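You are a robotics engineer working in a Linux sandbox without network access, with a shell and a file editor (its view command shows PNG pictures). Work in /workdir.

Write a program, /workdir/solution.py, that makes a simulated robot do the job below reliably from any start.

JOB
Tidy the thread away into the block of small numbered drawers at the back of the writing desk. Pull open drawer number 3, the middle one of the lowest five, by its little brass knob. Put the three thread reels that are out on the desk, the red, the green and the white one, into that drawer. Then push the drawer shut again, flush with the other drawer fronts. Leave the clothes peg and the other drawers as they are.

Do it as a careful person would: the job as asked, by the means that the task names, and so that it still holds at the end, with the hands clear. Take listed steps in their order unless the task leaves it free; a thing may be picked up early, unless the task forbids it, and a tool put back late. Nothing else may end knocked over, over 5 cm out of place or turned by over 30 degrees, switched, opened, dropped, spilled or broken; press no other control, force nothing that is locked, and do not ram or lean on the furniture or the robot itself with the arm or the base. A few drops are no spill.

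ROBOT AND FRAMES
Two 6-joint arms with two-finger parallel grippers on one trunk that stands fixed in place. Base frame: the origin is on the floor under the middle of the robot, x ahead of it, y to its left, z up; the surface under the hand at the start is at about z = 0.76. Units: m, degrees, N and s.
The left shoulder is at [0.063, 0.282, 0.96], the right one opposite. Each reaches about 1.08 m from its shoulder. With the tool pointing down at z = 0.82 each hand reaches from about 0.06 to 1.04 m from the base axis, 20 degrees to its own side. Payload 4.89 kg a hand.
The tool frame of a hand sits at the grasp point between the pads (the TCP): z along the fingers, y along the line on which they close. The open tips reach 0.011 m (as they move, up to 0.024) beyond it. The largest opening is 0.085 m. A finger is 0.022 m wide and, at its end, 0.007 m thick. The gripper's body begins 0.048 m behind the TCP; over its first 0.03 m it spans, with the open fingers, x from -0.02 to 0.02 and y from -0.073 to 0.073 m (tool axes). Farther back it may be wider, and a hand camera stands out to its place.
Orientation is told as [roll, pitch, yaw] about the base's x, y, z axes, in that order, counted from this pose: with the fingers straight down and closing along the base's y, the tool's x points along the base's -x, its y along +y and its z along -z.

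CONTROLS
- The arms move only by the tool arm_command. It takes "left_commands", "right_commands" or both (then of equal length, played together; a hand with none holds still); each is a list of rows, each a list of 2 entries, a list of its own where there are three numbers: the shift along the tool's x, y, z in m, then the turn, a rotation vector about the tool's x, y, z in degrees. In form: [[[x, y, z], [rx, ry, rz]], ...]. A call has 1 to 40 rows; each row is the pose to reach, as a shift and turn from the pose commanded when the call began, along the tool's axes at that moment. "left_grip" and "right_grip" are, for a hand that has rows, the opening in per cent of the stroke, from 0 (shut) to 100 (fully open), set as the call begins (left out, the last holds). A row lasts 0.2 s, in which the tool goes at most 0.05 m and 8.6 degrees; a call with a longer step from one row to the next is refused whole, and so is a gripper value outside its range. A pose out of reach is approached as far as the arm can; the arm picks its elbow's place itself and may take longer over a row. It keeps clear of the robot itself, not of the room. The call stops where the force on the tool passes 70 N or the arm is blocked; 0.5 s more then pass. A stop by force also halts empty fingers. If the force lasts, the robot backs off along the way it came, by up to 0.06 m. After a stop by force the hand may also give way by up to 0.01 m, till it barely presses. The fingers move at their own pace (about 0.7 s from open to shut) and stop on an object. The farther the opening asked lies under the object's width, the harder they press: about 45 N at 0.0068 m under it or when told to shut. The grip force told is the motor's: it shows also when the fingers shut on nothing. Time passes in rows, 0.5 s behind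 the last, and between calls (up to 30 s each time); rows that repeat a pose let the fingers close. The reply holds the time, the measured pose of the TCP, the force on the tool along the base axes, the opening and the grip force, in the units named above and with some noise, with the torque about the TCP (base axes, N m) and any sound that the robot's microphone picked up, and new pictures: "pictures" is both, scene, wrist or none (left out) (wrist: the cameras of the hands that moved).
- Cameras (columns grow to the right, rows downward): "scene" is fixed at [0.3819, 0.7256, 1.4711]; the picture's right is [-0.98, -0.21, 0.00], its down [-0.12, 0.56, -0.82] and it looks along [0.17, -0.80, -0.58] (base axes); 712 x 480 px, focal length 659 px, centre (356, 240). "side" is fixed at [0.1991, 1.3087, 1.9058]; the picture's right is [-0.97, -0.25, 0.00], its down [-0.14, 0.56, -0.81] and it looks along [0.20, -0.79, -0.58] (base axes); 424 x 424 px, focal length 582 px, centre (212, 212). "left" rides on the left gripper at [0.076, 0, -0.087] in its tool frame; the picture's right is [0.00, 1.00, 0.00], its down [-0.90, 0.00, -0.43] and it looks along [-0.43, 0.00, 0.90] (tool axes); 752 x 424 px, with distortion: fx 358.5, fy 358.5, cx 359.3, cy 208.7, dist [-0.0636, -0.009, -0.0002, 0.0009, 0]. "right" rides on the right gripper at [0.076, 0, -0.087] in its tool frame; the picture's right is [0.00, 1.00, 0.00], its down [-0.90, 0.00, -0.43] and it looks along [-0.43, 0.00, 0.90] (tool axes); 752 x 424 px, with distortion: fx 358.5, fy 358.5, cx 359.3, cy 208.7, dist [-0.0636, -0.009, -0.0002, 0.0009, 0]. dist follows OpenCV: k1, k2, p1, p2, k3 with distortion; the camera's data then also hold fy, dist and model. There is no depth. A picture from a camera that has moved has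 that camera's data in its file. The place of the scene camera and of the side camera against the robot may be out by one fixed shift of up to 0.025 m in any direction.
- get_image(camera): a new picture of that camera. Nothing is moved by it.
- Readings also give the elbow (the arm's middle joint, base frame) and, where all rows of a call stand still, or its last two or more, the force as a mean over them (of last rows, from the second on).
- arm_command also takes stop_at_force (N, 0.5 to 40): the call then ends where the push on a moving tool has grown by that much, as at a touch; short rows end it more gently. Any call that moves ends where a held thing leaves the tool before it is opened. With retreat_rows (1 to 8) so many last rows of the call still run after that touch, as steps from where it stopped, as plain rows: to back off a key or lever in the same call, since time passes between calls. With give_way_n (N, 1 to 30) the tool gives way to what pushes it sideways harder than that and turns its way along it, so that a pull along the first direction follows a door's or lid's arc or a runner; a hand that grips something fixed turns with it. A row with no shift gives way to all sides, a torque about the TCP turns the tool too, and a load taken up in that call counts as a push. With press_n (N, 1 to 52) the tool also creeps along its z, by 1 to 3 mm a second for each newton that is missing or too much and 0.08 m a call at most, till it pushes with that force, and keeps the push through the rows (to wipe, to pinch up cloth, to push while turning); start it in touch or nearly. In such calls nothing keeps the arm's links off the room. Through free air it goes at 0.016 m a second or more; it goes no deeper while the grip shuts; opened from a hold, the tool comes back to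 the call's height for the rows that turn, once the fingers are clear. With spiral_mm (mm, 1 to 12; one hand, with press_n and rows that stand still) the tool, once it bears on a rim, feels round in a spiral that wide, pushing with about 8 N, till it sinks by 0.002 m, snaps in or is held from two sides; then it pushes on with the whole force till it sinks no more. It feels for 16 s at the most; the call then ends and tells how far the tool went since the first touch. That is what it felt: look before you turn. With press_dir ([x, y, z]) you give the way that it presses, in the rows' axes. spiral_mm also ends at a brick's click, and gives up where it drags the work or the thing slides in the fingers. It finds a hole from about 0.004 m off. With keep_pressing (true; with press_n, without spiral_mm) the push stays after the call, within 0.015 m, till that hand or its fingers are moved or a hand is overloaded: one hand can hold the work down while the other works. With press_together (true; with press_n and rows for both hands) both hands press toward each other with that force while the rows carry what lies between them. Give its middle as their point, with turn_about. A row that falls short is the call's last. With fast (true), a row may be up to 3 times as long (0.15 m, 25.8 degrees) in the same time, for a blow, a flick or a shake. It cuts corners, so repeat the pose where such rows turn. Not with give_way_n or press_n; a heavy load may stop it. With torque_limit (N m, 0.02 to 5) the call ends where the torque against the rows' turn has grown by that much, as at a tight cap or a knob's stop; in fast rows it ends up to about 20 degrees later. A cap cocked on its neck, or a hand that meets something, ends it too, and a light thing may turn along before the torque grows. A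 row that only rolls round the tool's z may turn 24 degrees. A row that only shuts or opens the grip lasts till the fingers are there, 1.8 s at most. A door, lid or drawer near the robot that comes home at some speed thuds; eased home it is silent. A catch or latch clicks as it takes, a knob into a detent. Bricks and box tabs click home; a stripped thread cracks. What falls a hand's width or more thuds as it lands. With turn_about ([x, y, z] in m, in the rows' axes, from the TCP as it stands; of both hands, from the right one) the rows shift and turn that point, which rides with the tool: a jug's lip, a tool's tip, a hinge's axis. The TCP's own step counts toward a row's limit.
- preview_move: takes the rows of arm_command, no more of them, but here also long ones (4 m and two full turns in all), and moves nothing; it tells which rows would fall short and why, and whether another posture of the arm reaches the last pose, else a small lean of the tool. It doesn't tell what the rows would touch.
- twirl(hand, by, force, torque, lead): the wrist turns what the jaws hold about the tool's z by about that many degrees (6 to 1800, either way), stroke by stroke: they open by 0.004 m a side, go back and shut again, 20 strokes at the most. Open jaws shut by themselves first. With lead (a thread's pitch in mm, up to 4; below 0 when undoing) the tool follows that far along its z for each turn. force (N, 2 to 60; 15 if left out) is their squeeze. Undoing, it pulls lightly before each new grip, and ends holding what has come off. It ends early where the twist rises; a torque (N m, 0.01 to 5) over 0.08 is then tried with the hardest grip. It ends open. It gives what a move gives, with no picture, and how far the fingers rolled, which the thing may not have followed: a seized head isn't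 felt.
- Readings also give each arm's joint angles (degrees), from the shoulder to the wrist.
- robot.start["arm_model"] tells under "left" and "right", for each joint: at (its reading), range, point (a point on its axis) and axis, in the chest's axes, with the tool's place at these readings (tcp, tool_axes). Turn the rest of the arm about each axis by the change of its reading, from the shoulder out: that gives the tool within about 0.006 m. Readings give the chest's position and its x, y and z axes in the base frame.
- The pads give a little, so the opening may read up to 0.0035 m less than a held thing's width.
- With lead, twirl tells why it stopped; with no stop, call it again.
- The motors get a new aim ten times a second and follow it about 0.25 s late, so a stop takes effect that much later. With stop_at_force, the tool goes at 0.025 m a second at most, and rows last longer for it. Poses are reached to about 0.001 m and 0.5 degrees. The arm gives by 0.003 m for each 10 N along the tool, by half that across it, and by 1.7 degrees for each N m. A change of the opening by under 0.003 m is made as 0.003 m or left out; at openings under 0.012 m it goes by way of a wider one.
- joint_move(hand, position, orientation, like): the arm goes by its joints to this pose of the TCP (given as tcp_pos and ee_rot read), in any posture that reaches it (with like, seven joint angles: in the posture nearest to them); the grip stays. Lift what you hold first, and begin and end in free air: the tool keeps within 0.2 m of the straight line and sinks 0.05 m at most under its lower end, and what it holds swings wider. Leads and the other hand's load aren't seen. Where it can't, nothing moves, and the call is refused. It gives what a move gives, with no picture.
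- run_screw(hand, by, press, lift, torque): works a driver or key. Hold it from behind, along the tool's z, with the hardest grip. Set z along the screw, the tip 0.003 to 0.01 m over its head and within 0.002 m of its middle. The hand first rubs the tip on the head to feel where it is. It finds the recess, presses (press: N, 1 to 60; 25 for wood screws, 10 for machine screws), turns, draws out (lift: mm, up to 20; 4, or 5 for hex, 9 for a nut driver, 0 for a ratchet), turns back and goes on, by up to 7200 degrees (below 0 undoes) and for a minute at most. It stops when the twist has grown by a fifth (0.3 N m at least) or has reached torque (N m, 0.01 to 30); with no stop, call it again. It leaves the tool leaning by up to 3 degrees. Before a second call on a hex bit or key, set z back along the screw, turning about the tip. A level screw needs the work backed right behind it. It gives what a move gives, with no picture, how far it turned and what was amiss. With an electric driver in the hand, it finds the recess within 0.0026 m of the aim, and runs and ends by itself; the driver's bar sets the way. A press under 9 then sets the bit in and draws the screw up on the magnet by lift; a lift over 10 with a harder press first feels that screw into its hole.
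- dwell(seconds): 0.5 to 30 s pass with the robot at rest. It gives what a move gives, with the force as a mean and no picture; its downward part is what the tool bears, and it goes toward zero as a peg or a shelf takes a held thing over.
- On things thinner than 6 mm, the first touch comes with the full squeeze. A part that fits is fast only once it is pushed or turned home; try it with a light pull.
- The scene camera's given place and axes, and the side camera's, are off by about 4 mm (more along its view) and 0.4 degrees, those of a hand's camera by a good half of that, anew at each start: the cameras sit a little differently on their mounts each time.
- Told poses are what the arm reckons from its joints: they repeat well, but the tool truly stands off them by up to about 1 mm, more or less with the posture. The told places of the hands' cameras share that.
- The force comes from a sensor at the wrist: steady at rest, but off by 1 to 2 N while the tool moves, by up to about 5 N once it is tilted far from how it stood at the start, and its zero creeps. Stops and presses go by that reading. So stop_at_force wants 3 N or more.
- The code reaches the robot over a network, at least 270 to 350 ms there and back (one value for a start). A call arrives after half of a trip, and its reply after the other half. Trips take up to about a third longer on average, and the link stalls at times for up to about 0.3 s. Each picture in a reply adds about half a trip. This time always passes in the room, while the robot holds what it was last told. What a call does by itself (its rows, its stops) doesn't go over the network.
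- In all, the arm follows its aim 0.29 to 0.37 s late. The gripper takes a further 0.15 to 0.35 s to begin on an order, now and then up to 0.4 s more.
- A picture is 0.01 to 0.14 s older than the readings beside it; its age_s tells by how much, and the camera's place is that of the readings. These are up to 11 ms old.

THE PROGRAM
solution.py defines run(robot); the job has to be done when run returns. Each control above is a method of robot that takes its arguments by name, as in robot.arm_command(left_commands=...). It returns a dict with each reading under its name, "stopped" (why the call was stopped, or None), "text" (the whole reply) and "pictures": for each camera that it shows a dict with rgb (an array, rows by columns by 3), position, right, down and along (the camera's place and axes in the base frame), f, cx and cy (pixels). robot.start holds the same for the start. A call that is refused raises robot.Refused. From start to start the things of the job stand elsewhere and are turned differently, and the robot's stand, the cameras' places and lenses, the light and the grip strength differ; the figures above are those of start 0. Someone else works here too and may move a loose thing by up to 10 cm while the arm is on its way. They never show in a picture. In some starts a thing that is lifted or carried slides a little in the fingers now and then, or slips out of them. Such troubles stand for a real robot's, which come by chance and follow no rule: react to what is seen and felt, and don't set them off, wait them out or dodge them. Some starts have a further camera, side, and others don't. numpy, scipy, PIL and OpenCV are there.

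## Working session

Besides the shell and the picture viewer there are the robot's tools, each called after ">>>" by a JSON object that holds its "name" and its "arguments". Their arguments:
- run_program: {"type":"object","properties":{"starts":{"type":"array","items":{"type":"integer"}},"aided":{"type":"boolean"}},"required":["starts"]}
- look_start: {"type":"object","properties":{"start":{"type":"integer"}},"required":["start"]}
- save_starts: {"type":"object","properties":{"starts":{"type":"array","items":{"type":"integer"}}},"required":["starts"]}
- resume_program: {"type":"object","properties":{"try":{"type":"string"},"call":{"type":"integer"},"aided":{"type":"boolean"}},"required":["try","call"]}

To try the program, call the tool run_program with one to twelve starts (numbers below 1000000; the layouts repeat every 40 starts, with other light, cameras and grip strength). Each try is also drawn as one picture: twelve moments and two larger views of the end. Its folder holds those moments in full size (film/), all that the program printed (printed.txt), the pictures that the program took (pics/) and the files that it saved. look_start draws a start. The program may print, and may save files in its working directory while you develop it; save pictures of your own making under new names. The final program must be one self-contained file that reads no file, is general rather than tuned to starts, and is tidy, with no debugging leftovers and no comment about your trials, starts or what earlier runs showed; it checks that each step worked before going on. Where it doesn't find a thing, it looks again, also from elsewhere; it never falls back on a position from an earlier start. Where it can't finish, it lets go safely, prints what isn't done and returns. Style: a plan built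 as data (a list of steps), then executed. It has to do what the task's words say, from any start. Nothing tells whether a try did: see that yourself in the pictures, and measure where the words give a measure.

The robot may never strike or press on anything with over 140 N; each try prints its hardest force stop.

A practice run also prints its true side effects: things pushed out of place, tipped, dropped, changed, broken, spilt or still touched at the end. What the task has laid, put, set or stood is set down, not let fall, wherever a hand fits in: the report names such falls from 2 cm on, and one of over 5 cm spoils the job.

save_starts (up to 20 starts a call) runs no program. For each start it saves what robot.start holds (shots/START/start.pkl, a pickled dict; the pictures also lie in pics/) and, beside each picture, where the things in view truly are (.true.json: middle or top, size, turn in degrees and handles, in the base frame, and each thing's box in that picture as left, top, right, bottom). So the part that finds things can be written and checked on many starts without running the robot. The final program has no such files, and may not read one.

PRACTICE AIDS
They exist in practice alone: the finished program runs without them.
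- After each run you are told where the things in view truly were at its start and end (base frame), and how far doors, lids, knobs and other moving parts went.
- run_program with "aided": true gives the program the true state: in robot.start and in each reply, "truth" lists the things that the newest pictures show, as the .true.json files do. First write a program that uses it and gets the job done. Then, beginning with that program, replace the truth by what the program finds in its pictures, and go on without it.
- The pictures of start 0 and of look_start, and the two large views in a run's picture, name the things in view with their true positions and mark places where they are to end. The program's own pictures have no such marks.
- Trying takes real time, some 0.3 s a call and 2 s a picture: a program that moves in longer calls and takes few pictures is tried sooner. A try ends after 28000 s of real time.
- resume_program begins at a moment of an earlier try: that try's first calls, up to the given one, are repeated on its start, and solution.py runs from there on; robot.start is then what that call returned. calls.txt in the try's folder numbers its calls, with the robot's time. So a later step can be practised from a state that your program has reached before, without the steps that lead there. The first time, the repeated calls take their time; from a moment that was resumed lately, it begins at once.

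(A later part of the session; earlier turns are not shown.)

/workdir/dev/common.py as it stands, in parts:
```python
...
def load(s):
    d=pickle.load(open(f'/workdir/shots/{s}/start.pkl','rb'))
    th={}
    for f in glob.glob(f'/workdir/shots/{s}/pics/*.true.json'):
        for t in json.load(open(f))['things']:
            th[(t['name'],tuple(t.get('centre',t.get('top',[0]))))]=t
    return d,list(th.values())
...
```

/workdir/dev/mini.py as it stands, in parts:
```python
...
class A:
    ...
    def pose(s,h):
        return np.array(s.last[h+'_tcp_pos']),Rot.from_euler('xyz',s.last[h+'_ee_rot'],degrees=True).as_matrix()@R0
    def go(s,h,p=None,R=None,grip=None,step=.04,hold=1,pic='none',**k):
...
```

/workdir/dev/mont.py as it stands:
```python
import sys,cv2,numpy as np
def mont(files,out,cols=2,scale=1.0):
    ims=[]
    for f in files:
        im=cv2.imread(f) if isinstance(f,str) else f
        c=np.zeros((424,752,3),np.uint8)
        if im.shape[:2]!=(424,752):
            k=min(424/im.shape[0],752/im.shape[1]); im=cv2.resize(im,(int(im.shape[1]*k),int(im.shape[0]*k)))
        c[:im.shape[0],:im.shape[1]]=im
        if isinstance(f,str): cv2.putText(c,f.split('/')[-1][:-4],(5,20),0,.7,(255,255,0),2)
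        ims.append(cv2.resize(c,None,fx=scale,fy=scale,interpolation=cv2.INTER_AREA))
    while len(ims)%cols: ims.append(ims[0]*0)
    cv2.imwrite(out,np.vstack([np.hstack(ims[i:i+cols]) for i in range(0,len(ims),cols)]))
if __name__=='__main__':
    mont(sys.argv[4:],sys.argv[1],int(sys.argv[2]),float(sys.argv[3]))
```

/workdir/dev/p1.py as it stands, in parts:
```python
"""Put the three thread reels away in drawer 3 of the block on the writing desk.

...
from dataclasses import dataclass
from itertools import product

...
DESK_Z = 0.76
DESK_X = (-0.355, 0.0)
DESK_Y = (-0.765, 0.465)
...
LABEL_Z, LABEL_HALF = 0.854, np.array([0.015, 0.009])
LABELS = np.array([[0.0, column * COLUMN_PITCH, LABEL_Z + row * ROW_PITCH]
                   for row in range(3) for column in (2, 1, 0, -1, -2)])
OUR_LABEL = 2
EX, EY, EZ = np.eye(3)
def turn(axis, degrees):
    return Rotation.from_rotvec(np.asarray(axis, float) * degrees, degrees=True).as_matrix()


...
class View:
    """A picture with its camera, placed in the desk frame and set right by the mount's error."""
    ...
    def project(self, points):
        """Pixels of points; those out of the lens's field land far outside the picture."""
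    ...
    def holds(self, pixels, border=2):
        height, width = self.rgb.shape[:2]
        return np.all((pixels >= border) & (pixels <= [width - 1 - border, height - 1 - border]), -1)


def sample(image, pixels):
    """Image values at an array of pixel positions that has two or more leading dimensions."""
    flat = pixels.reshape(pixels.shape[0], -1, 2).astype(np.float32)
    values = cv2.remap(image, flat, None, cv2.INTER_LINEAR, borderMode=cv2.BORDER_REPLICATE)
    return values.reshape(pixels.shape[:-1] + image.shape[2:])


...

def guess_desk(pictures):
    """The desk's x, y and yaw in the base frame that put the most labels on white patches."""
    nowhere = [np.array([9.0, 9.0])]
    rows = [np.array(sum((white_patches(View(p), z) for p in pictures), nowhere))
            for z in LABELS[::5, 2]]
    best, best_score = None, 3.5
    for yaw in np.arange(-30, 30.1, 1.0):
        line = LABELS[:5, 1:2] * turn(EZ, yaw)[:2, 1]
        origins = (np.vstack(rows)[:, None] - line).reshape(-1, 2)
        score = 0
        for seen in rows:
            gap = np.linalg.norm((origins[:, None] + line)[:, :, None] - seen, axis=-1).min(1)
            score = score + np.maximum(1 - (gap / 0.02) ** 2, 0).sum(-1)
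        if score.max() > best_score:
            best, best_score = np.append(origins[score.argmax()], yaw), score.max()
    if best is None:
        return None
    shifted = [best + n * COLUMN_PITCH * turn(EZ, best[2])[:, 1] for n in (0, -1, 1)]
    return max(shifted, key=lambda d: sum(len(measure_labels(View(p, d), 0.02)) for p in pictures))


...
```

View /workdir/dev/a.png

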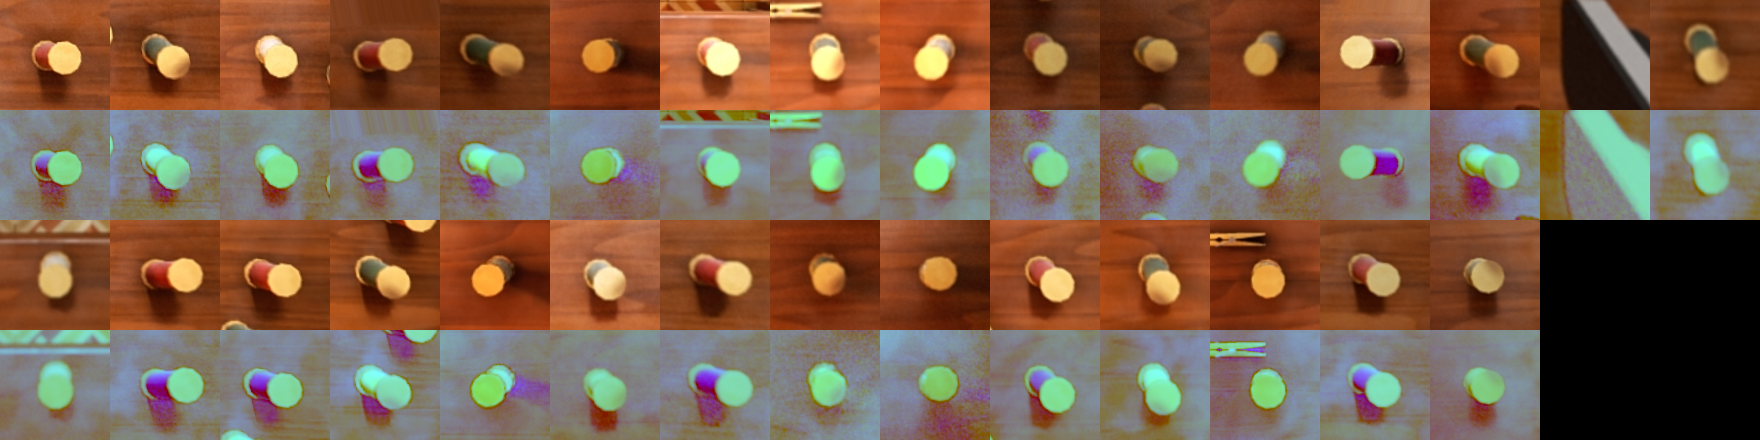

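```bash
cd /workdir; cat > dev/p2.py <<'E'


# ---------------------------------------------------------------- shapes

REEL_RADIUS, REEL_LENGTH, THREAD_RADIUS, FLANGE = 0.016, 0.042, 0.013, 0.003
FRONT_HALF_WIDTH, FRONT_THICKNESS, FRONT_TOP = 0.088, 0.020, 0.873
KNOB_Z, KNOB_LENGTH, KNOB_RADIUS = 0.81, 0.025, 0.012
FLOOR_Z, RIM_Z, INNER_HALF_WIDTH, TRAVEL = 0.783, 0.859, 0.068, 0.133
BLOCK = ((0.0, -0.455, DESK_Z), (0.3, 0.455, 1.15))
FAN = (((-0.11, -0.76, 0.885), (0.15, -0.48, 1.17)), ((-0.11, -0.74, DESK_Z), (0.15, -0.5, 0.885)))
FULL_OPENING = 0.0853


@dataclass
class Pose:
    position: np.ndarray
    axes: np.ndarray

    def moved(self, shift):
        return Pose(self.position + shift, self.axes)

    def backed(self, distance):
        return self.moved(-distance * self.axes[:, 2])

    def carry(self, points):
        return self.position + points @ self.axes.T

    def steps_to(self, goal, shift, degrees):
        """Poses on the straight way to the goal, no farther apart than the shift and the turn."""
        spin = Rotation.from_matrix(self.axes.T @ goal.axes).as_rotvec(degrees=True)
        way = goal.position - self.position
        count = 1 + int(max(np.linalg.norm(way) / shift, np.linalg.norm(spin) / degrees))
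        return [Pose(self.position + way * share, self.axes @ turn(spin, share))
                for share in np.arange(1, count + 1) / count]


@dataclass(eq=False)
class Reel:
    centre: np.ndarray
    axis: np.ndarray

    @property
    def upright(self):
        return abs(self.axis[2]) > 0.7

    def distance(self, points):
        offset = points - self.centre
        along = offset @ self.axis
        out = np.linalg.norm(offset - along[:, None] * self.axis, axis=1) - REEL_RADIUS
        over = abs(along) - REEL_LENGTH / 2
        return np.hypot(out.clip(0), over.clip(0)) + np.maximum(out, over).clip(None, 0)


def hand_axes(tilt, yaw=0.0):
    """Fingers down and closing along y, then tilted to point ahead, then turned about z."""
    return turn(EZ, yaw) @ turn(EY, -tilt) @ np.diag([-1.0, 1.0, -1.0])


def corners(low, high):
    return np.array(list(product(*zip(low, high))))


def circles(centres, axes, radius, count=20):
    """Points on circles round the given centres and axes."""
    first = np.cross(axes, np.where(abs(axes[..., 2:]) > 0.7, EX, EZ))
    first /= np.linalg.norm(first, axis=-1, keepdims=True)
    angle = np.linspace(0, 2 * np.pi, count, endpoint=False)[:, None]
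    return centres[..., None, :] + radius * (np.cos(angle) * first[..., None, :]
                                             + np.sin(angle) * np.cross(axes, first)[..., None, :])


def tip_reach(opening):
    """How far the finger tips stand out beyond the TCP: they swing on 57 mm links."""
    return np.sqrt(0.057 ** 2 - (opening / 2 - 0.0064) ** 2) - 0.033


def hand_parts(opening):
    """The gripper's convex parts in the tool frame, each as the eight corners of a prism."""
    def prism(x, upper, lower):
        return np.array([[a, y, z] for a in x for *span, z in (upper, lower) for y in span])

    gap, tip = opening / 2, tip_reach(opening)
    finger = [
        prism((-0.011, 0.011), (gap, gap + 0.007, tip - 0.038), (gap, gap + 0.007, tip)),
        prism((-0.008, 0.008), (gap, gap + 0.013, tip - 0.038), (gap, gap + 0.013, tip - 0.006)),
        prism((-0.014, 0.014), (gap, gap + 0.026, tip - 0.044), (gap, gap + 0.013, tip - 0.038)),
        prism((-0.014, 0.014), (0.035, 0.067, tip - 0.1), (gap, gap + 0.031, tip - 0.047)),
        prism((-0.02, 0.02), (0.0, 0.038, -0.082), (gap, gap + 0.013, tip - 0.047)),
    ]
    body = [corners((-0.02, -0.038, -0.102), (0.02, 0.038, -0.048)),
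            corners((-0.055, -0.017, -0.119), (-0.03, 0.017, -0.081)),
            corners((0.04, -0.022, -0.115), (0.099, 0.022, -0.082))]
    return finger + [part * [1, -1, 1] for part in finger] + body


# ---------------------------------------------------------------- finding the reels

class Survey:
    """A picture laid out on the desk top, as far as nothing hides the desk in it."""

    CELL = 0.001
    LEVEL = DESK_Z + REEL_LENGTH / 2
    CORNER = np.array([DESK_X[0] - 0.07, DESK_Y[0] - 0.07])
    SHAPE = (500, 1370)
    WINDOW = 60

    def __init__(self, view, blockers):
        self.view = view
        rows, columns = np.indices(self.SHAPE)
        pixels = view.project(self.place(np.stack([rows, columns], -1), self.LEVEL))
        seen = np.zeros(self.SHAPE, np.uint8)
        self.paint(seen, self.cells(corners((DESK_X[0], DESK_Y[0], DESK_Z),
                                            (DESK_X[1] + 0.03, DESK_Y[1], DESK_Z))), 1)
        hidden = np.zeros(view.rgb.shape[:2], np.uint8)
        for points in blockers:
            self.paint(hidden, view.project(points).clip(-5000, 5000), 1)
        hidden = cv2.dilate(hidden, np.ones((21, 21), np.uint8))
        self.seen = (seen > 0) & view.holds(pixels) & (sample(hidden, pixels) == 0)
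        colour = np.log(sample(view.rgb, pixels).astype(np.float32) + 20)
        red, green, blue = np.moveaxis(colour, -1, 0)
        self.tint = np.dstack([green - red, 0.7 * (blue - green), 0.4 * green])

    def place(self, cells, z):
        return np.concatenate([self.CORNER + cells * self.CELL,
                               np.full(cells.shape[:-1] + (1,), z)], -1)

    def cells(self, points):
        """Where points show on the layout, as column and row."""
        eye = self.view.position
        share = (self.LEVEL - eye[2]) / (points[..., 2:] - eye[2])
        return ((eye[:2] + (points - eye)[..., :2] * share - self.CORNER) / self.CELL)[..., ::-1]

    @staticmethod
    def paint(image, outline, value):
        hull = cv2.convexHull(np.round(outline * 16).astype(np.int32, order="C"))
        cv2.fillConvexPoly(image, hull, value, shift=4)

    def shows(self, points):
        columns, rows = np.round(self.cells(points)).astype(int).T
        return self.seen[rows.clip(0, self.SHAPE[0] - 1), columns.clip(0, self.SHAPE[1] - 1)]

    def pale_spots(self):
        """Cells of things that are paler or greener than the wood round them."""
        if not self.seen.any():
            return self.seen
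        pale = self.tint[..., 0]
        small = np.where(self.seen, pale, np.median(pale[self.seen]))[::3, ::3]
        wood = cv2.medianBlur(((small + 1.5) * 120).clip(0, 255).astype(np.uint8), 41)
        wood = cv2.resize(wood, self.SHAPE[::-1]) / 120 - 1.5
        return self.seen & (cv2.GaussianBlur(pale, (0, 0), 1.0) - wood > 0.14)

    def fit(self, contrast, origin, centres, axes):
        """For each pose, the share of the picture's contrast that a reel there explains."""
        axes = axes * np.where(((self.view.position - centres) * axes).sum(-1) < 0, -1, 1)[:, None]
        end, inner = REEL_LENGTH / 2, REEL_LENGTH / 2 - FLANGE
        outlines = [np.concatenate([self.cells(circles(centres + h * axes, axes, radius - 0.0005))
                                    for h in heights], 1) - origin
                    for radius, heights in ((REEL_RADIUS, (-end, -inner)),
                                            (THREAD_RADIUS, (-inner, inner)),
                                            (REEL_RADIUS, (inner, end)))]
        gains, drawings = [], np.zeros((len(centres),) + contrast.shape[:2], np.uint8)
        for drawing, far, thread, near in zip(drawings, *outlines):
            gain = 0.0
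            for part, outline in enumerate((far, thread, near), 1):
                self.paint(drawing, outline, part)
            for part in (1, 2, 3):
                mask = (drawing == part).view(np.uint8)
                pale, blue, bright, _ = cv2.mean(contrast, mask)
                strength = pale ** 2 + blue ** 2 + bright ** 2
                gain += cv2.countNonZero(mask) * strength * (1 if part == 2 else np.sign(pale))
            gains.append(gain)
        best = int(np.argmax(gains))
        return gains[best], best, drawings[best]

    def search(self, contrast, origin, cell, upright):
        """The best fitting upright or lying reel near a cell, by ever finer trials."""
        height = DESK_Z + (REEL_LENGTH / 2 if upright else REEL_RADIUS)
        best = np.append(cell, 0.0)
        for step, count, angle in ((4, 5, 18), (2, 2, 8), (1, 1, 4), (1, 1, 3), (0.4, 1, 1.5)):
            ramp = np.arange(-count, count + 1)
            trials = best + list(product(ramp * step, ramp * step, [0] if upright else ramp * angle))
            heading = np.radians(trials[:, 2:])
            axes = np.tile(EZ, (len(trials), 1)) if upright else (np.cos(heading) * EX
                                                                  + np.sin(heading) * EY)
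            centres = self.place(trials[:, :2], height)
            gain, index, drawing = self.fit(contrast, origin, centres, axes)
            best = trials[index]
        return gain, Reel(centres[index], axes[index]), drawing

    def find(self):
        """The reels in view, and the places of whatever else lies on the desk."""
        spots = self.pale_spots()
        open_spots, unexplained, reels = spots.copy(), self.seen.copy(), []
        for _ in range(10):
            amount = cv2.boxFilter(open_spots.astype(np.float32), -1, (41, 41), normalize=False)
            amount = cv2.blur(amount, (15, 15))
            cell = np.array(np.unravel_index(amount.argmax(), self.SHAPE))
            if amount.max() < 70:
                break
            low = np.maximum(cell - self.WINDOW, 0)
            window = tuple(slice(a, b + self.WINDOW) for a, b in zip(low, cell))
            usable = unexplained[window]
            contrast = self.tint[window] - np.median(self.tint[window][usable], 0)
            contrast[..., 2] = contrast[..., 2].clip(0)
            contrast *= usable[..., None]
            strength = np.linalg.norm(contrast, axis=-1, keepdims=True)
            contrast *= np.minimum(1, 0.4 / (strength + 1e-6))
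            fits = [self.search(contrast, low[::-1], cell, upright) for upright in (True, False)]
            _, reel, drawing = fits[fits[1][0] > fits[0][0]]
            face = np.mean(spots[window][drawing == 3] & usable[drawing == 3])
            filled = np.mean(strength[drawing > 0] > 0.14)
            self.log = getattr(self, "log", []) + [(reel, fits[0][0], fits[1][0], face, filled, amount.max())]
            if face > 0.6 and filled > 0.8:
                reels.append(reel)
                unexplained[window] &= cv2.dilate(drawing, np.ones((5, 5), np.uint8)) == 0
                open_spots &= unexplained
            else:
                open_spots[tuple(slice(max(c - 22, 0), c + 23) for c in cell)] = False
        rest = cv2.erode((spots & unexplained).view(np.uint8), np.ones((3, 3), np.uint8))
        return reels, self.place(np.argwhere(rest)[::20], DESK_Z)
E
cat > dev/t3.py <<'E'
import sys,time; sys.path.insert(0,'/workdir/dev')
from common import *
exec(open('/workdir/dev/p1.py').read()+open('/workdir/dev/p2.py').read())
np.set_printoptions(precision=1,suppress=True,linewidth=170)
E=[];T=[];N=[]
for s in range(0,40,int(sys.argv[1])):
    d,th=load(s)
    K=[t for t in th if t['name'].endswith('three')][0]['handles'][0]
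    desk=np.array([K[0]+.02,K[1],0])
    true=[np.array(t['centre'])-desk for t in th if t['name']=='thread reel' and t['centre'][2]<.79]
    for h in ('left','right'):
        t0=time.time()
        pose=Pose(np.array(d[h+'_tcp_pos'])-desk,hand_axes(0))
        sv=Survey(View(d['pictures'][h],desk),[pose.carry(p) for p in hand_parts(.0853)[:10]]+[corners(*b) for b in FAN])
        reels,rest=sv.find(); T.append(time.time()-t0)
        for r,gu,gl,face,filled,am in getattr(sv,'log',[]):
            e=min((r.centre-t for t in true),key=np.linalg.norm)*1000
            ok=np.linalg.norm(e)<20
            if ok and r in reels and r.upright: E.append([e[0],e[1],gl/gu*100,face*100,filled*100,am])
            elif ok or r in reels: print(s,h,'acc' if r in reels else 'rej',r.centre*1000,r.upright,e,'%.0f %.0f %.2f %.2f'%(gu,gl,face,filled),sv.shows(circles(r.centre-e/1000+[0,0,.021],EZ,.016)).mean())
            else: N.append([face*100,filled*100])
print(len(E),np.mean(E,0),np.std(E,0),np.min(E,0),np.max(E,0),'time',np.mean(T),'neg',len(N),np.max(N,0))
E
python3 dev/t3.py 1
```

```text
Traceback (most recent call last):
  File "/workdir/dev/t3.py", line 15, in <module>
    reels,rest=sv.find(); T.append(time.time()-t0)
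               ~~~~~~~^^
  File "<string>", line 390, in find
TypeError: list indices must be integers or slices, not numpy.bool
```

```bash
cd /workdir; sed -i 's/_, reel, drawing = fits\[fits\[1\]\[0\] > fits\[0\]\[0\]\]/_, reel, drawing = max(fits, key=lambda fit: fit[0])/' dev/p2.py; python3 dev/t3.py 1 | tail -40
```

```text
3 left rej [-102.  -396.4  781. ] True [-6.  -0.4  0. ] 124 121 0.04 0.51 0.3
4 left rej [-225.4 -331.   781. ] True [ 1.6 -1.   0. ] 110 105 0.08 0.46 0.25
7 left rej [-95.6 -93.6 781. ] True [-5.6 -1.6  0. ] 130 116 0.71 0.80 0.65
7 left rej [-95.6 -93.6 781. ] True [-5.6 -1.6  0. ] 124 110 0.71 0.80 0.65
8 left rej [-213. -303.  781.] True [-5.  1.  0.] 86 84 0.01 0.40 0.0
8 right rej [-207.6 -298.4  776. ] False [ 0.4  5.6 -5. ] 132 139 0.39 0.82 0.75
9 left acc [-301. -179.  776.] False [-13.  18.  -5.] 161 203 0.97 0.90 0.65
9 left rej [-305.6 -142.6  781. ] True [-1.6 -2.6  0. ] 48 47 0.01 0.36 1.0
12 left rej [-332.  -247.4  781. ] True [-4.   4.6  0. ] 69 66 0.01 0.39 0.0
13 left rej [-149.6 -369.4  781. ] True [-4.6  4.6  0. ] 175 172 0.38 0.73 0.45
13 left rej [-145. -377.  776.] False [ 0. -3. -5.] 174 175 0.95 0.76 0.45
15 right rej [-282.4 -236.6  776. ] False [ 0.6 -1.6 -5. ] 98 106 0.10 0.75 0.75
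15 right rej [-311.  -112.6  776. ] False [-13.   12.4  -5. ] 16 25 0.92 0.19 0.45
23 left rej [-289. -233.  776.] False [-3.  6. -5.] 58 59 0.41 0.47 0.5
23 left rej [-290.6 -255.6  781. ] True [ -4.6 -16.6   0. ] 61 56 0.01 0.41 0.5
23 right rej [-275.  -253.6  776. ] False [ 11.  -14.6  -5. ] 4 8 0.33 0.28 0.35
24 left rej [ -59. -214.  781.] True [-7. -1.  0.] 103 81 0.68 0.72 0.5
25 left rej [-245.  -245.4  781. ] True [-6.  -0.4  0. ] 126 122 0.45 0.65 0.5
25 left rej [-241.6 -255.6  776. ] False [ -2.6 -10.6  -5. ] 129 131 0.90 0.66 0.5
25 left rej [-245.  -245.4  781. ] True [-6.  -0.4  0. ] 121 111 0.45 0.65 0.5
26 left rej [-173. -327.  781.] True [-3. -1.  0.] 145 134 0.33 0.75 0.55
26 left rej [-173.  -329.6  781. ] True [-3.  -3.6  0. ] 142 136 0.28 0.73 0.55
27 left rej [-174.6 -313.   776. ] False [ 9.4 -9.  -5. ] 141 143 0.93 0.71 0.4
27 left rej [-175. -312.  776.] False [ 9. -8. -5.] 148 150 0.92 0.73 0.4
27 left rej [-180.4 -303.   781. ] True [3.6 1.  0. ] 138 127 0.46 0.68 0.4
28 left rej [-164.4 -138.   781. ] True [-3.4 -3.   0. ] 109 96 0.68 0.73 0.5
28 left rej [-164.4 -138.   781. ] True [-3.4 -3.   0. ] 103 71 0.68 0.71 0.5
28 right rej [-161.  -138.4  781. ] True [ 0.  -3.4  0. ] 27 12 0.04 0.31 0.0
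31 left acc [-243. -392.  776.] False [  7. -11.  -5.] 188 190 0.94 0.81 0.6
192 [  -1.5   -0.6   86.7   98.5   96.7 1119.3] [  2.6   2.7   7.8   3.    3.2 118.3] [ -9.4  -8.6  61.8  77.5  83.9 780. ] [   5.4    5.4   98.6  100.   100.  1386. ] time 1.5203203499317168 neg 531 [100.   96.1]
```

```bash
cd /workdir; cat > dev/p3.py <<'E'


# ---------------------------------------------------------------- room for the arms

@cache
def hand_points(opening):
    """Points all over the gripper's surface, in the tool frame."""
    points = [circles(np.outer(np.arange(-0.102, -0.2, -0.012), EZ), EZ, 0.039).reshape(-1, 3)]
    for part in hand_parts(opening):
        box = part.reshape(2, 2, 2, 3)
        counts = [2 + int(np.linalg.norm(np.diff(box, axis=i), axis=-1).max() / 0.009)
                  for i in range(3)]
        weights = [np.linspace([1, 0], [0, 1], count) for count in counts]
        shell = np.ones(counts, bool)
        shell[1:-1, 1:-1, 1:-1] = False
        points.append(np.einsum("ai,bj,ck,ijkd->abcd", *weights, box)[shell])
    return np.vstack(points)


def drawer_boxes(pulled):
    """The front, knob, sides and floor of drawer 3 when it is pulled out so far."""
    inner = FRONT_THICKNESS - pulled
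    return [((-pulled, -FRONT_HALF_WIDTH, DESK_Z), (inner, FRONT_HALF_WIDTH, FRONT_TOP)),
            ((-pulled - KNOB_LENGTH, -KNOB_RADIUS, KNOB_Z - KNOB_RADIUS),
             (-pulled, KNOB_RADIUS, KNOB_Z + KNOB_RADIUS)),
            ((inner, INNER_HALF_WIDTH, DESK_Z), (0.03, INNER_HALF_WIDTH + 0.008, RIM_Z)),
            ((inner, -INNER_HALF_WIDTH - 0.008, DESK_Z), (0.03, -INNER_HALF_WIDTH, RIM_Z)),
            ((inner, -INNER_HALF_WIDTH, DESK_Z), (0.03, INNER_HALF_WIDTH, FLOOR_Z - 0.01))]


class Room:
    """What is known of the desk and of the things on it."""

    def __init__(self):
        self.desk = np.zeros(3)
        self.pulled = 0.0
        self.reels = []
        self.contents = []
        self.clutter = np.zeros((0, 3))

    def to_desk(self, position, axes):
        back = turn(EZ, -self.desk[2])
        return Pose(back @ (np.array(position) - [self.desk[0], self.desk[1], 0]), back @ axes)

    def distance(self, points, spare=None):
        """From each point to the nearest thing; the desk top counts as a little lower than it is."""
        knobs = np.delete(LABELS, OUR_LABEL, 0) + (KNOB_Z - LABEL_Z) * EZ
        boxes = [BLOCK, *FAN, *drawer_boxes(self.pulled),
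                 *zip(knobs - [KNOB_LENGTH, KNOB_RADIUS, KNOB_RADIUS], knobs + KNOB_RADIUS)]
        low, high = points.min(0) - 0.1, points.max(0) + 0.1
        gaps = [points[:, 2] - DESK_Z + 0.01]
        gaps += [np.linalg.norm(points - points.clip(a, b), axis=1) for a, b in boxes
                 if np.all(a < high) and np.all(b > low)]
        gaps += [reel.distance(points) for reel in self.reels + self.contents if reel is not spare]
        return np.min(gaps, 0)


# ---------------------------------------------------------------- moving the arms

class Trouble(Exception):
    """Something did not go as intended."""


class Arm:
    """One arm with its gripper and camera."""

    def __init__(self, robot, hand, room):
        self.robot, self.hand, self.room = robot, hand, room
        self.side = 1 if hand == "left" else -1
        self.reply = robot.start
        self.mount = np.zeros(6)
        self.aim = self.measured()
        self.hub = np.add(robot.start["chest position"], robot.start["arm_model"][hand]["point"][0])

    def reading(self, name):
        return np.array(self.reply[f"{self.hand}_{name}"])

    def measured(self):
        rotation = Rotation.from_euler("xyz", self.reading("ee_rot"), degrees=True)
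        return Pose(self.reading("tcp_pos"), rotation.as_matrix() @ hand_axes(0))

    @property
    def pose(self):
        measured = self.measured()
        return self.room.to_desk(measured.position, measured.axes)

    @property
    def opening(self):
        return float(self.reading("opening"))

    def links(self, pose):
        """Points along the wrist and the forearm with the tool at a pose; None if out of reach."""
        hub = self.room.to_desk(self.hub, np.eye(3)).position
        tool = pose.axes[:, 2]
        wrist = pose.position - 0.242 * tool
        x, y, _ = wrist - hub
        if np.hypot(x, y) < 0.27:
            return None
        heading = np.arctan2(y, x) + self.side * np.arcsin(0.1333 / np.hypot(x, y))
        ahead, across, _ = turn(EZ, np.degrees(heading)).T
        knuckle = np.cross(tool, across)
        if np.linalg.norm(knuckle) < 0.5:
            return None
        knuckle /= np.linalg.norm(knuckle)
        bend = wrist - 0.1 * knuckle
        forearm_end = bend + self.side * 0.1333 * across
        out, up = (forearm_end - hub) @ ahead, forearm_end[2] - hub[2]
        span = np.hypot(out, up)
        if not 0.17 < span < 0.8 or out < 0.1 or knuckle @ pose.axes[:, 0] > 0.85:
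            return None
        rise = np.arctan2(up, out) + np.arccos((0.425 ** 2 + span ** 2 - 0.392 ** 2) / (0.85 * span))
        elbow = hub + 0.425 * (np.cos(rise) * ahead + np.sin(rise) * EZ)
        return np.vstack([np.linspace(wrist - 0.02 * tool, wrist + 0.02 * tool, 2),
                          np.linspace(wrist, bend - 0.025 * knuckle, 5),
                          np.linspace(bend, forearm_end + self.side * 0.025 * across, 6),
                          np.linspace(forearm_end, elbow, 10)])

    def clearance(self, poses, opening, load=None, spare=None):
        """The least room round the arm, the hand and its load at these poses; -1 out of reach."""
        points = hand_points(round(opening, 3))
        if load is not None:
            rings = load.centre + np.linspace(-0.5, 0.5, 4)[:, None] * REEL_LENGTH * load.axis
            points = np.vstack([points, *circles(rings, load.axis, REEL_RADIUS)])
        least = np.inf
        for pose in poses:
            links = self.links(pose)
            if links is None:
                return -1.0
            least = min(least, self.room.distance(links).min() - 0.055,
                        self.room.distance(pose.carry(points), spare).min())
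            if least <= 0:
                break
        return least

    def route(self, goal, opening, load=None):
        """Poses that lead to the goal through free air: up, if need be back, across and down."""
        start = self.pose
        needed = max(0.002, min(0.015, 0.7 * self.clearance([start, goal], opening, load)))
        for back, height in product((0.0, -0.14, -0.24), (0.0, 0.885, 0.955, 1.05)):
            ends = [p.moved(max(height - p.position[2], 0) * EZ) for p in (start, goal)]
            out = [p.moved(min(back - p.position[0], 0) * EX) for p in ends]
            way = [start, ends[0], *out, ends[1], goal]
            way = [b for a, b in pairwise(way) if b is goal or not (
                np.allclose(a.position, b.position) and np.allclose(a.axes, b.axes))]
            steps = (p for a, b in pairwise([start] + way) for p in a.steps_to(b, 0.02, 8))
            if self.clearance(steps, opening, load) >= needed:
                return way
        raise Trouble(f"the {self.hand} hand has no free way")

    def move(self, poses, step=0.04, opening=None, rest=1, **options):
        """Go straight through the poses, a step to each row; returns why it stopped, if it did."""
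        start = self.room.to_desk(self.aim.position, self.aim.axes)
        path = [p for a, b in pairwise([start] + poses) for p in a.steps_to(b, step, 7.5)]
        path += [(path or [start])[-1]] * rest
        if opening is not None:
            options[f"{self.hand}_grip"] = float(np.clip(100 * opening / FULL_OPENING, 0, 100))
        for first in range(0, len(path), 40):
            rows = [[(start.axes.T @ (p.position - start.position)).tolist(),
                     Rotation.from_matrix(start.axes.T @ p.axes).as_rotvec(degrees=True).tolist()]
                    for p in path[first:first + 40]]
            self.reply = self.robot.arm_command(**{f"{self.hand}_commands": rows}, **options)
            if self.reply["stopped"]:
                self.aim = self.measured()
                return self.reply["stopped"]
            self.follow(*rows[-1])
            start = self.room.to_desk(self.aim.position, self.aim.axes)
        return None

    def follow(self, shift, spin):
        """Keep track of the commanded pose, drawing it a little toward the measured one."""
        aim = Pose(self.aim.carry(np.array(shift)), self.aim.axes @ turn(spin, 1.0))
        measured = self.measured()
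        off = measured.position - aim.position
        twist = Rotation.from_matrix(aim.axes.T @ measured.axes).as_rotvec(degrees=True)
        share = 0.3 if np.linalg.norm(off) < 0.012 and np.linalg.norm(twist) < 6 else 1.0
        self.aim = Pose(aim.position + share * off, aim.axes @ turn(twist, share))

    def go(self, goal, opening=None, load=None):
        """Travel to a pose in free air."""
        way = self.route(goal, max(self.opening, opening or 0), load)
        stopped = self.move(way, 0.04 if load is None else 0.03, opening)
        if stopped or np.linalg.norm(self.pose.position - goal.position) > 0.01:
            raise Trouble(f"the {self.hand} hand did not arrive: {stopped}")

    def grip(self, opening):
        self.move([], opening=opening, rest=6)

    def picture(self):
        return self.robot.get_image(camera=self.hand)["pictures"][self.hand]

    def view(self):
        return View(self.picture(), self.room.desk, self.mount)
E
sed -i 's/^from itertools import product/from functools import cache\nfrom itertools import pairwise, product/' dev/p1.py
cat > dev/x1.py <<'E'

import pickle
LOG=[]
class Spy:
    def __init__(s,r): s.r=r; s.start=r.start; s.Refused=r.Refused; s.last=r.start
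    def arm_command(s,**k):
        s.last=s.r.arm_command(**k)
        if s.last['stopped']: print('   STOP',s.last['clock'],s.last['stopped'][:90])
        return s.last
    def get_image(s,camera):
        o=s.r.get_image(camera=camera); s.truth=o.get('truth')
        p=dict(o['pictures'][camera]); 
        LOG.append(dict(hand=camera,pic=p,truth=s.truth,tag=getattr(s,'tag',''),read={k:v for k,v in s.last.items() if k.startswith(camera)}))
        return o
def run(robot):
    robot=Spy(robot)
    try: main(robot)
    finally: pickle.dump(LOG,open('log.pkl','wb'))
def main(robot):
    np.set_printoptions(precision=4,suppress=True,linewidth=200)
    room=Room(); L=Arm(robot,'left',room); R=Arm(robot,'right',room)
    K=[t for t in robot.start['truth'] if t['name'].endswith('three')][0]['handles'][0]
    room.desk=np.array([K[0]+.02,K[1],0])
    def reels(): return [(np.array(t['centre'])-room.desk,t['tilt']) for t in robot.truth if t['name']=='thread reel' and t['centre'][2]<1.0 and t['centre'][0]<room.desk[0]]
    def look(a,tag): robot.tag=tag; a.picture(); print(tag,a.pose.position,a.opening,reels())
    P=lambda *a:np.array(a,float)
    R.go(Pose(P(-.32,-.45,1.13),hand_axes(8))); look(R,'survey')
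    R.go(Pose(P(-.30,-.6,1.05),hand_axes(25,30))); look(R,'calib')
    L.go(Pose(P(-.30,0,1.05),hand_axes(35))); look(L,'calib')
    L.go(Pose(P(-.18,.1,.98),hand_axes(35,-35))); look(L,'calib')
    L.go(Pose(P(-.18,-.1,.98),hand_axes(35,35))); look(L,'calib')
    L.go(Pose(P(-.32,-.2,1.13),hand_axes(8))); look(L,'survey')
    todo=sorted([c for c,t in reels()],key=lambda c:-c[1])
    room.reels=[Reel(c,EZ) for c in todo]
    G=Pose(P(-.029,0,.8207),hand_axes(40))
    L.go(G.backed(.06),opening=.05); look(L,'calib')
    L.move([G],.005,stop_at_force=8); L.move([],rest=3); f0=L.reading('ft_force')
    L.grip(0); print('knob',L.opening,L.reading('ft_force')-f0,L.pose.position)
    L.move([G.moved(-.125*EX)],.008); print(L.reading('ft_force')-f0)
    L.move([G.moved(-.14*EX)],.0015,stop_at_force=6); print(L.pose.position); room.pulled=G.position[0]-L.pose.position[0]
    L.grip(.045); L.move([L.pose.backed(.06)]); look(L,'open')
    inspect=Pose(P(-.095,0,1.0),hand_axes(0))
    L.go(inspect,opening=.0853); look(L,'drawer')
    def pick(c,tilt):
        A=hand_axes(tilt); g=Pose(c+.011*EZ-A[:,2]*(tip_reach(.032)-.01),A)
        L.go(g.backed(.05),opening=.058); look(L,'hover')
        L.move([g],.005,stop_at_force=6); L.grip(0); print('grip',L.opening)
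        room.reels=[r for r in room.reels if np.linalg.norm(r.centre-c)>.01]
        L.move([g.moved(.06*EZ)],.02); look(L,'held')
        return Reel(A.T@(c-g.position),A.T@EZ),A
    for c,(u,v,roll,tilt) in zip(todo,[(.025,.044,20,0),(.025,-.044,-20,0),(.052,0,0,14)]):
        load,A=pick(c,tilt)
        Q=turn(EX,roll); ax=Q@EZ
        centre=P(.02-room.pulled+u,v,FLOOR_Z+.016*abs(ax[1]))+.021*ax
        g=Pose(centre-Q@A@load.centre,Q@A)
        print('clear',L.clearance([g.moved(ax*d) for d in np.arange(0,.11,.01)],.038,load))
        L.go(g.moved(.115*ax),load=load); look(L,'held')
        L.move([g.moved(.02*ax)],.005,stop_at_force=5)
        L.move([g.moved(-.006*ax)],.0012,stop_at_force=4); print('down',L.pose.position-g.position)
        L.grip(.038); look(L,'released')
        L.move([g.moved(.03*ax)],.003,rest=0); L.move([g.moved(.1*ax)],.02)
        L.go(inspect,opening=.0853); look(L,'drawer')
        room.contents=[Reel(c,EZ) for c,t in reels() if c[2]>.79]
E
cat dev/p1.py dev/p2.py dev/p3.py dev/x1.py > solution.py; python3 -c "import solution as s; print(len(s.hand_points(.04)), s.tip_reach(.0853), s.tip_reach(.032))"
```

```text
1696 0.010987924479338648 0.02318576332132545
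```

>>> {"name": "run_program", "arguments": {"starts": [37], "aided": true}}

```text
start 37: the program ran to its end; ended at 162 s after 72 calls; force stops 0; side effects: none; picture: runs/005_start37/film.png
truly, at the start (base frame, m): sewing drawer number three middle [0.798, 0.07, 0.815], slid to 0.0 (shut 0.0, open 0.133); thread reel middle [0.482, -0.112, 0.781], turned 153.0 degrees; thread reel middle [0.555, -0.139, 0.781], turned -59.0 degrees; thread reel middle [0.477, -0.174, 0.781], turned 51.0 degrees; sewing drawer number fifteen middle [0.798, -0.288, 1.045], slid to 0.0 (shut 0.0, open 0.133); sewing drawer number thirteen middle [0.798, 0.07, 1.045], slid to 0.0 (shut 0.0, open 0.133); sewing drawer number twelve middle [0.798, 0.249, 1.045], slid to 0.0 (shut 0.0, open 0.133); sewing drawer number fourteen middle [0.798, -0.109, 1.045], slid to 0.0 (shut 0.0, open 0.133); thread reel middle [0.843, -0.26, 1.034], turned -92.0 degrees; thread reel middle [0.84, -0.314, 1.034], turned -93.0 degrees; sewing drawer number ten middle [0.798, -0.288, 0.93], slid to 0.0 (shut 0.0, open 0.133); sewing drawer number eight middle [0.798, 0.07, 0.93], slid to 0.0 (shut 0.0, open 0.133); thread reel middle [0.841, 0.275, 1.034], turned -87.0 degrees; desk fan vanes middle [0.703, -0.55, 1.025], turned to 0.0 degrees (shut 0.0, open 180.0); sewing drawer number nine middle [0.798, -0.109, 0.93], slid to 0.0 (shut 0.0, open 0.133); sewing drawer number seven middle [0.798, 0.249, 0.93], slid to 0.0 (shut 0.0, open 0.133)
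truly, at the end (base frame, m): sewing drawer number three middle [0.665, 0.07, 0.815], slid to 0.1326 (shut 0.0, open 0.133); thread reel middle [0.652, 0.118, 0.804], turned 154.0 degrees; inside of the sewing drawer number three top [0.709, 0.07, 0.783], turned -90.0 degrees; thread reel middle [0.651, 0.023, 0.804], turned -58.0 degrees; thread reel middle [0.677, 0.07, 0.804], turned 51.0 degrees; sewing drawer number thirteen middle [0.798, 0.07, 1.045], slid to 0.0 (shut 0.0, open 0.133); sewing drawer number eight middle [0.798, 0.07, 0.93], slid to 0.0 (shut 0.0, open 0.133); thread reel middle [0.708, 0.098, 0.804], turned -98.0 degrees; thread reel middle [0.709, 0.043, 0.804], turned -87.0 degrees; sewing drawer number fourteen middle [0.798, -0.109, 1.045], slid to 0.0 (shut 0.0, open 0.133); sewing drawer number twelve middle [0.798, 0.249, 1.045], slid to 0.0 (shut 0.0, open 0.133); sewing drawer number nine middle [0.798, -0.109, 0.93], slid to 0.0 (shut 0.0, open 0.133); sewing drawer number seven middle [0.798, 0.249, 0.93], slid to 0.0 (shut 0.0, open 0.133); thread reel middle [0.842, -0.082, 1.034], turned -88.0 degrees; desk fan vanes middle [0.703, -0.55, 1.025], turned to 0.0 degrees (shut 0.0, open 180.0); thread reel middle [0.841, -0.136, 1.034], turned -91.0 degrees
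truly, parts that move: sewing drawer number three slides from 0 (shut) to 133 (open) mm: 0 at the start, 0 to 132.6 on the way, 132.6 at the end; sewing drawer number fifteen slides from 0 (shut) to 133 (open) mm: 0 at the start, 0 to 0 on the way, 0 at the end; sewing drawer number thirteen slides from 0 (shut) to 133 (open) mm: 0 at the start, 0 to 0 on the way, 0 at the end; sewing drawer number twelve slides from 0 (shut) to 133 (open) mm: 0 at the start, 0 to 0 on the way, 0 at the end; sewing drawer number fourteen slides from 0 (shut) to 133 (open) mm: 0 at the start, 0 to 0 on the way, 0 at the end; sewing drawer number ten slides from 0 (shut) to 133 (open) mm: 0 at the start, 0 to 0 on the way, 0 at the end; sewing drawer number eight slides from 0 (shut) to 133 (open) mm: 0 at the start, 0 to 0 on the way, 0 at the end; desk fan vanes turns from 0 (shut) to 180 (open) degrees: 0 at the start, 0 to 0 on the way, 0 at the end
awer [-0.0959  0.0002  0.9994] 0.085 [(array([-0.086,  0.048,  0.804]), 0), (array([-0.183, -0.209,  0.781]), 0), (array([-0.261, -0.244,  0.781]), 0), (array([-0.03 ,  0.028,  0.804]), 0), (array([-0.029, -0.027,  0.804]), 0)]
hover [-0.1834 -0.209   0.8553] 0.0585 [(array([-0.086,  0.048,  0.804]), 0), (array([-0.183, -0.209,  0.781]), 0), (array([-0.261, -0.244,  0.781]), 0)]
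grip 0.0304
held [-0.1832 -0.2091  0.8657] 0.0304 [(array([-0.086,  0.048,  0.804]), 0), (array([-0.183, -0.208,  0.841]), 0), (array([-0.261, -0.244,  0.781]), 0)]
clear 0.003710188122353311
held [-0.0875  0.0108  0.9393] 0.0304 [(array([-0.086,  0.048,  0.804]), 0), (array([-0.087,  0.003,  0.915]), 22), (array([-0.261, -0.244,  0.781]), 0), (array([-0.03 ,  0.028,  0.804]), 0), (array([-0.029, -0.027,  0.804]), 0)]
   STOP 111.3 stopped in row 19 (left hand): the force on the tool changed by as much as was asked; the 
down [0.0001 0.0001 0.0016]
released [-0.0871 -0.0283  0.8325] 0.0378 [(array([-0.086,  0.048,  0.804]), 0), (array([-0.086, -0.04 ,  0.807]), 16), (array([-0.261, -0.244,  0.781]), 0), (array([-0.029, -0.027,  0.804]), 0), (array([-0.03 ,  0.028,  0.804]), 0)]
drawer [-0.0946  0.      0.9999] 0.085 [(array([-0.086,  0.048,  0.804]), 0), (array([-0.087, -0.047,  0.804]), 0), (array([-0.261, -0.244,  0.781]), 0), (array([-0.03 ,  0.028,  0.804]), 0), (array([-0.029, -0.027,  0.804]), 0)]
hover [-0.2763 -0.2438  0.8537] 0.0581 [(array([-0.086,  0.048,  0.804]), 0), (array([-0.087, -0.047,  0.804]), 0), (array([-0.261, -0.244,  0.781]), 0)]
grip 0.0308
held [-0.2644 -0.2438  0.8648] 0.0308 [(array([-0.086,  0.048,  0.804]), 0), (array([-0.087, -0.047,  0.804]), 0), (array([-0.261, -0.243,  0.841]), 0)]
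clear 0.0014665562194308597
held [-0.0634 -0.0002  0.9432] 0.0308 [(array([-0.086,  0.048,  0.804]), 0), (array([-0.087, -0.047,  0.804]), 0), (array([-0.061,  0.   ,  0.92 ]), 0), (array([-0.029, -0.027,  0.804]), 0), (array([-0.03 ,  0.028,  0.804]), 0)]
   STOP 151.2 stopped in row 21 (left hand): the force on the tool changed by as much as was asked; the 
down [-0.0002 -0.0001 -0.0006]
released [-0.0637 -0.0001  0.8272] 0.0382 [(array([-0.086,  0.048,  0.804]), 0), (array([-0.087, -0.047,  0.804]), 0), (array([-0.061,  0.   ,  0.804]), 0)]
drawer [-0.0952 -0.0002  1.0003] 0.085 [(array([-0.086,  0.048,  0.804]), 0), (array([-0.087, -0.047,  0.804]), 0), (array([-0.061,  0.   ,  0.804]), 0), (array([-0.03 ,  0.028,  0.804]), 0), (array([-0.029, -0.027,  0.804]), 0)]
```

```bash
cd /workdir
ls runs/005_start37; cut -c1-110 runs/005_start37/printed.txt | head -28; python3 - <<'E'
import sys,pickle; sys.path.insert(0,'dev')
from mont import *
L=pickle.load(open('runs/005_start37/log.pkl','rb'))
print([(i,l['tag']) for i,l in enumerate(L)])
mont([L[i]['pic']['rgb'][...,::-1].copy() for i in (0,3,6,7,9,10,11,12,13,18,21,23)],'dev/a.png',3,.7)
E
```

```text
calls.txt
film
film.png
log.pkl
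pics
printed.txt
solution.py
survey [-0.3204 -0.4498  1.1297] 0.085 [(array([-0.256, -0.182,  0.781]), 0), (array([-0.183, -0.209,  0.781])
calib [-0.3004 -0.6004  1.0501] 0.085 [(array([-0.256, -0.182,  0.781]), 0), (array([-0.183, -0.209,  0.781]),
calib [-0.3002  0.0001  1.0503] 0.085 [(array([-0.256, -0.182,  0.781]), 0), (array([-0.183, -0.209,  0.781]),
calib [-0.1799  0.1009  0.9799] 0.085 [(array([-0.256, -0.182,  0.781]), 0), (array([-0.183, -0.209,  0.781]),
calib [-0.1806 -0.1004  0.9792] 0.085 [(array([-0.256, -0.182,  0.781]), 0), (array([-0.183, -0.209,  0.781]),
survey [-0.3203 -0.2004  1.1296] 0.085 [(array([-0.256, -0.182,  0.781]), 0), (array([-0.183, -0.209,  0.781])
calib [-0.0673  0.0001  0.8661] 0.0503 [(array([-0.256, -0.182,  0.781]), 0), (array([-0.183, -0.209,  0.781])
knob 0.0238 [ 0.2  0.7 -0.1] [-0.0282  0.0003  0.8206]
[4.5 1.  0.8]
   STOP 38.5 stopped in row 10 (left hand): the force on the tool changed by as much as was asked; the 
[-0.1613  0.      0.8209]
open [-0.2006  0.0002  0.867 ] 0.0449 [(array([-0.256, -0.182,  0.781]), 0), (array([-0.183, -0.209,  0.781]),
drawer [-0.0946 -0.0006  1.0001] 0.0846 [(array([-0.256, -0.182,  0.781]), 0), (array([-0.183, -0.209,  0.781]
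hover [-0.2566 -0.1816  0.8557] 0.0581 [(array([-0.256, -0.182,  0.781]), 0), (array([-0.183, -0.209,  0.781])
grip 0.0312
held [-0.256  -0.1824  0.8659] 0.0312 [(array([-0.256, -0.182,  0.841]), 0), (array([-0.183, -0.209,  0.781]),
clear 0.003710188122353311
held [-0.0868 -0.0115  0.9392] 0.0312 [(array([-0.087, -0.002,  0.916]), 21), (array([-0.183, -0.209,  0.781])
   STOP 73.3 stopped in row 20 (left hand): the force on the tool changed by as much as was asked; the 
down [ 0.0005 -0.0005  0.0003]
released [-0.0869  0.0279  0.8312] 0.0378 [(array([-0.087,  0.039,  0.807]), 16), (array([-0.183, -0.209,  0.7
drawer [-0.0959  0.0002  0.9994] 0.085 [(array([-0.086,  0.048,  0.804]), 0), (array([-0.183, -0.209,  0.781])
hover [-0.1834 -0.209   0.8553] 0.0585 [(array([-0.086,  0.048,  0.804]), 0), (array([-0.183, -0.209,  0.781])
grip 0.0304
held [-0.1832 -0.2091  0.8657] 0.0304 [(array([-0.086,  0.048,  0.804]), 0), (array([-0.183, -0.208,  0.841]),
clear 0.003710188122353311
held [-0.0875  0.0108  0.9393] 0.0304 [(array([-0.086,  0.048,  0.804]), 0), (array([-0.087,  0.003,  0.915]),
   STOP 111.3 stopped in row 19 (left hand): the force on the tool changed by as much as was asked; the 
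[(0, 'survey'), (1, 'calib'), (2, 'calib'), (3, 'calib'), (4, 'calib'), (5, 'survey'), (6, 'calib'), (7, 'open'), (8, 'drawer'), (9, 'hover'), (10, 'held'), (11, 'held'), (12, 'released'), (13, 'drawer'), (14, 'hover'), (15, 'held'), (16, 'held'), (17, 'released'), (18, 'drawer'), (19, 'hover'), (20, 'held'), (21, 'held'), (22, 'released'), (23, 'drawer')]
```

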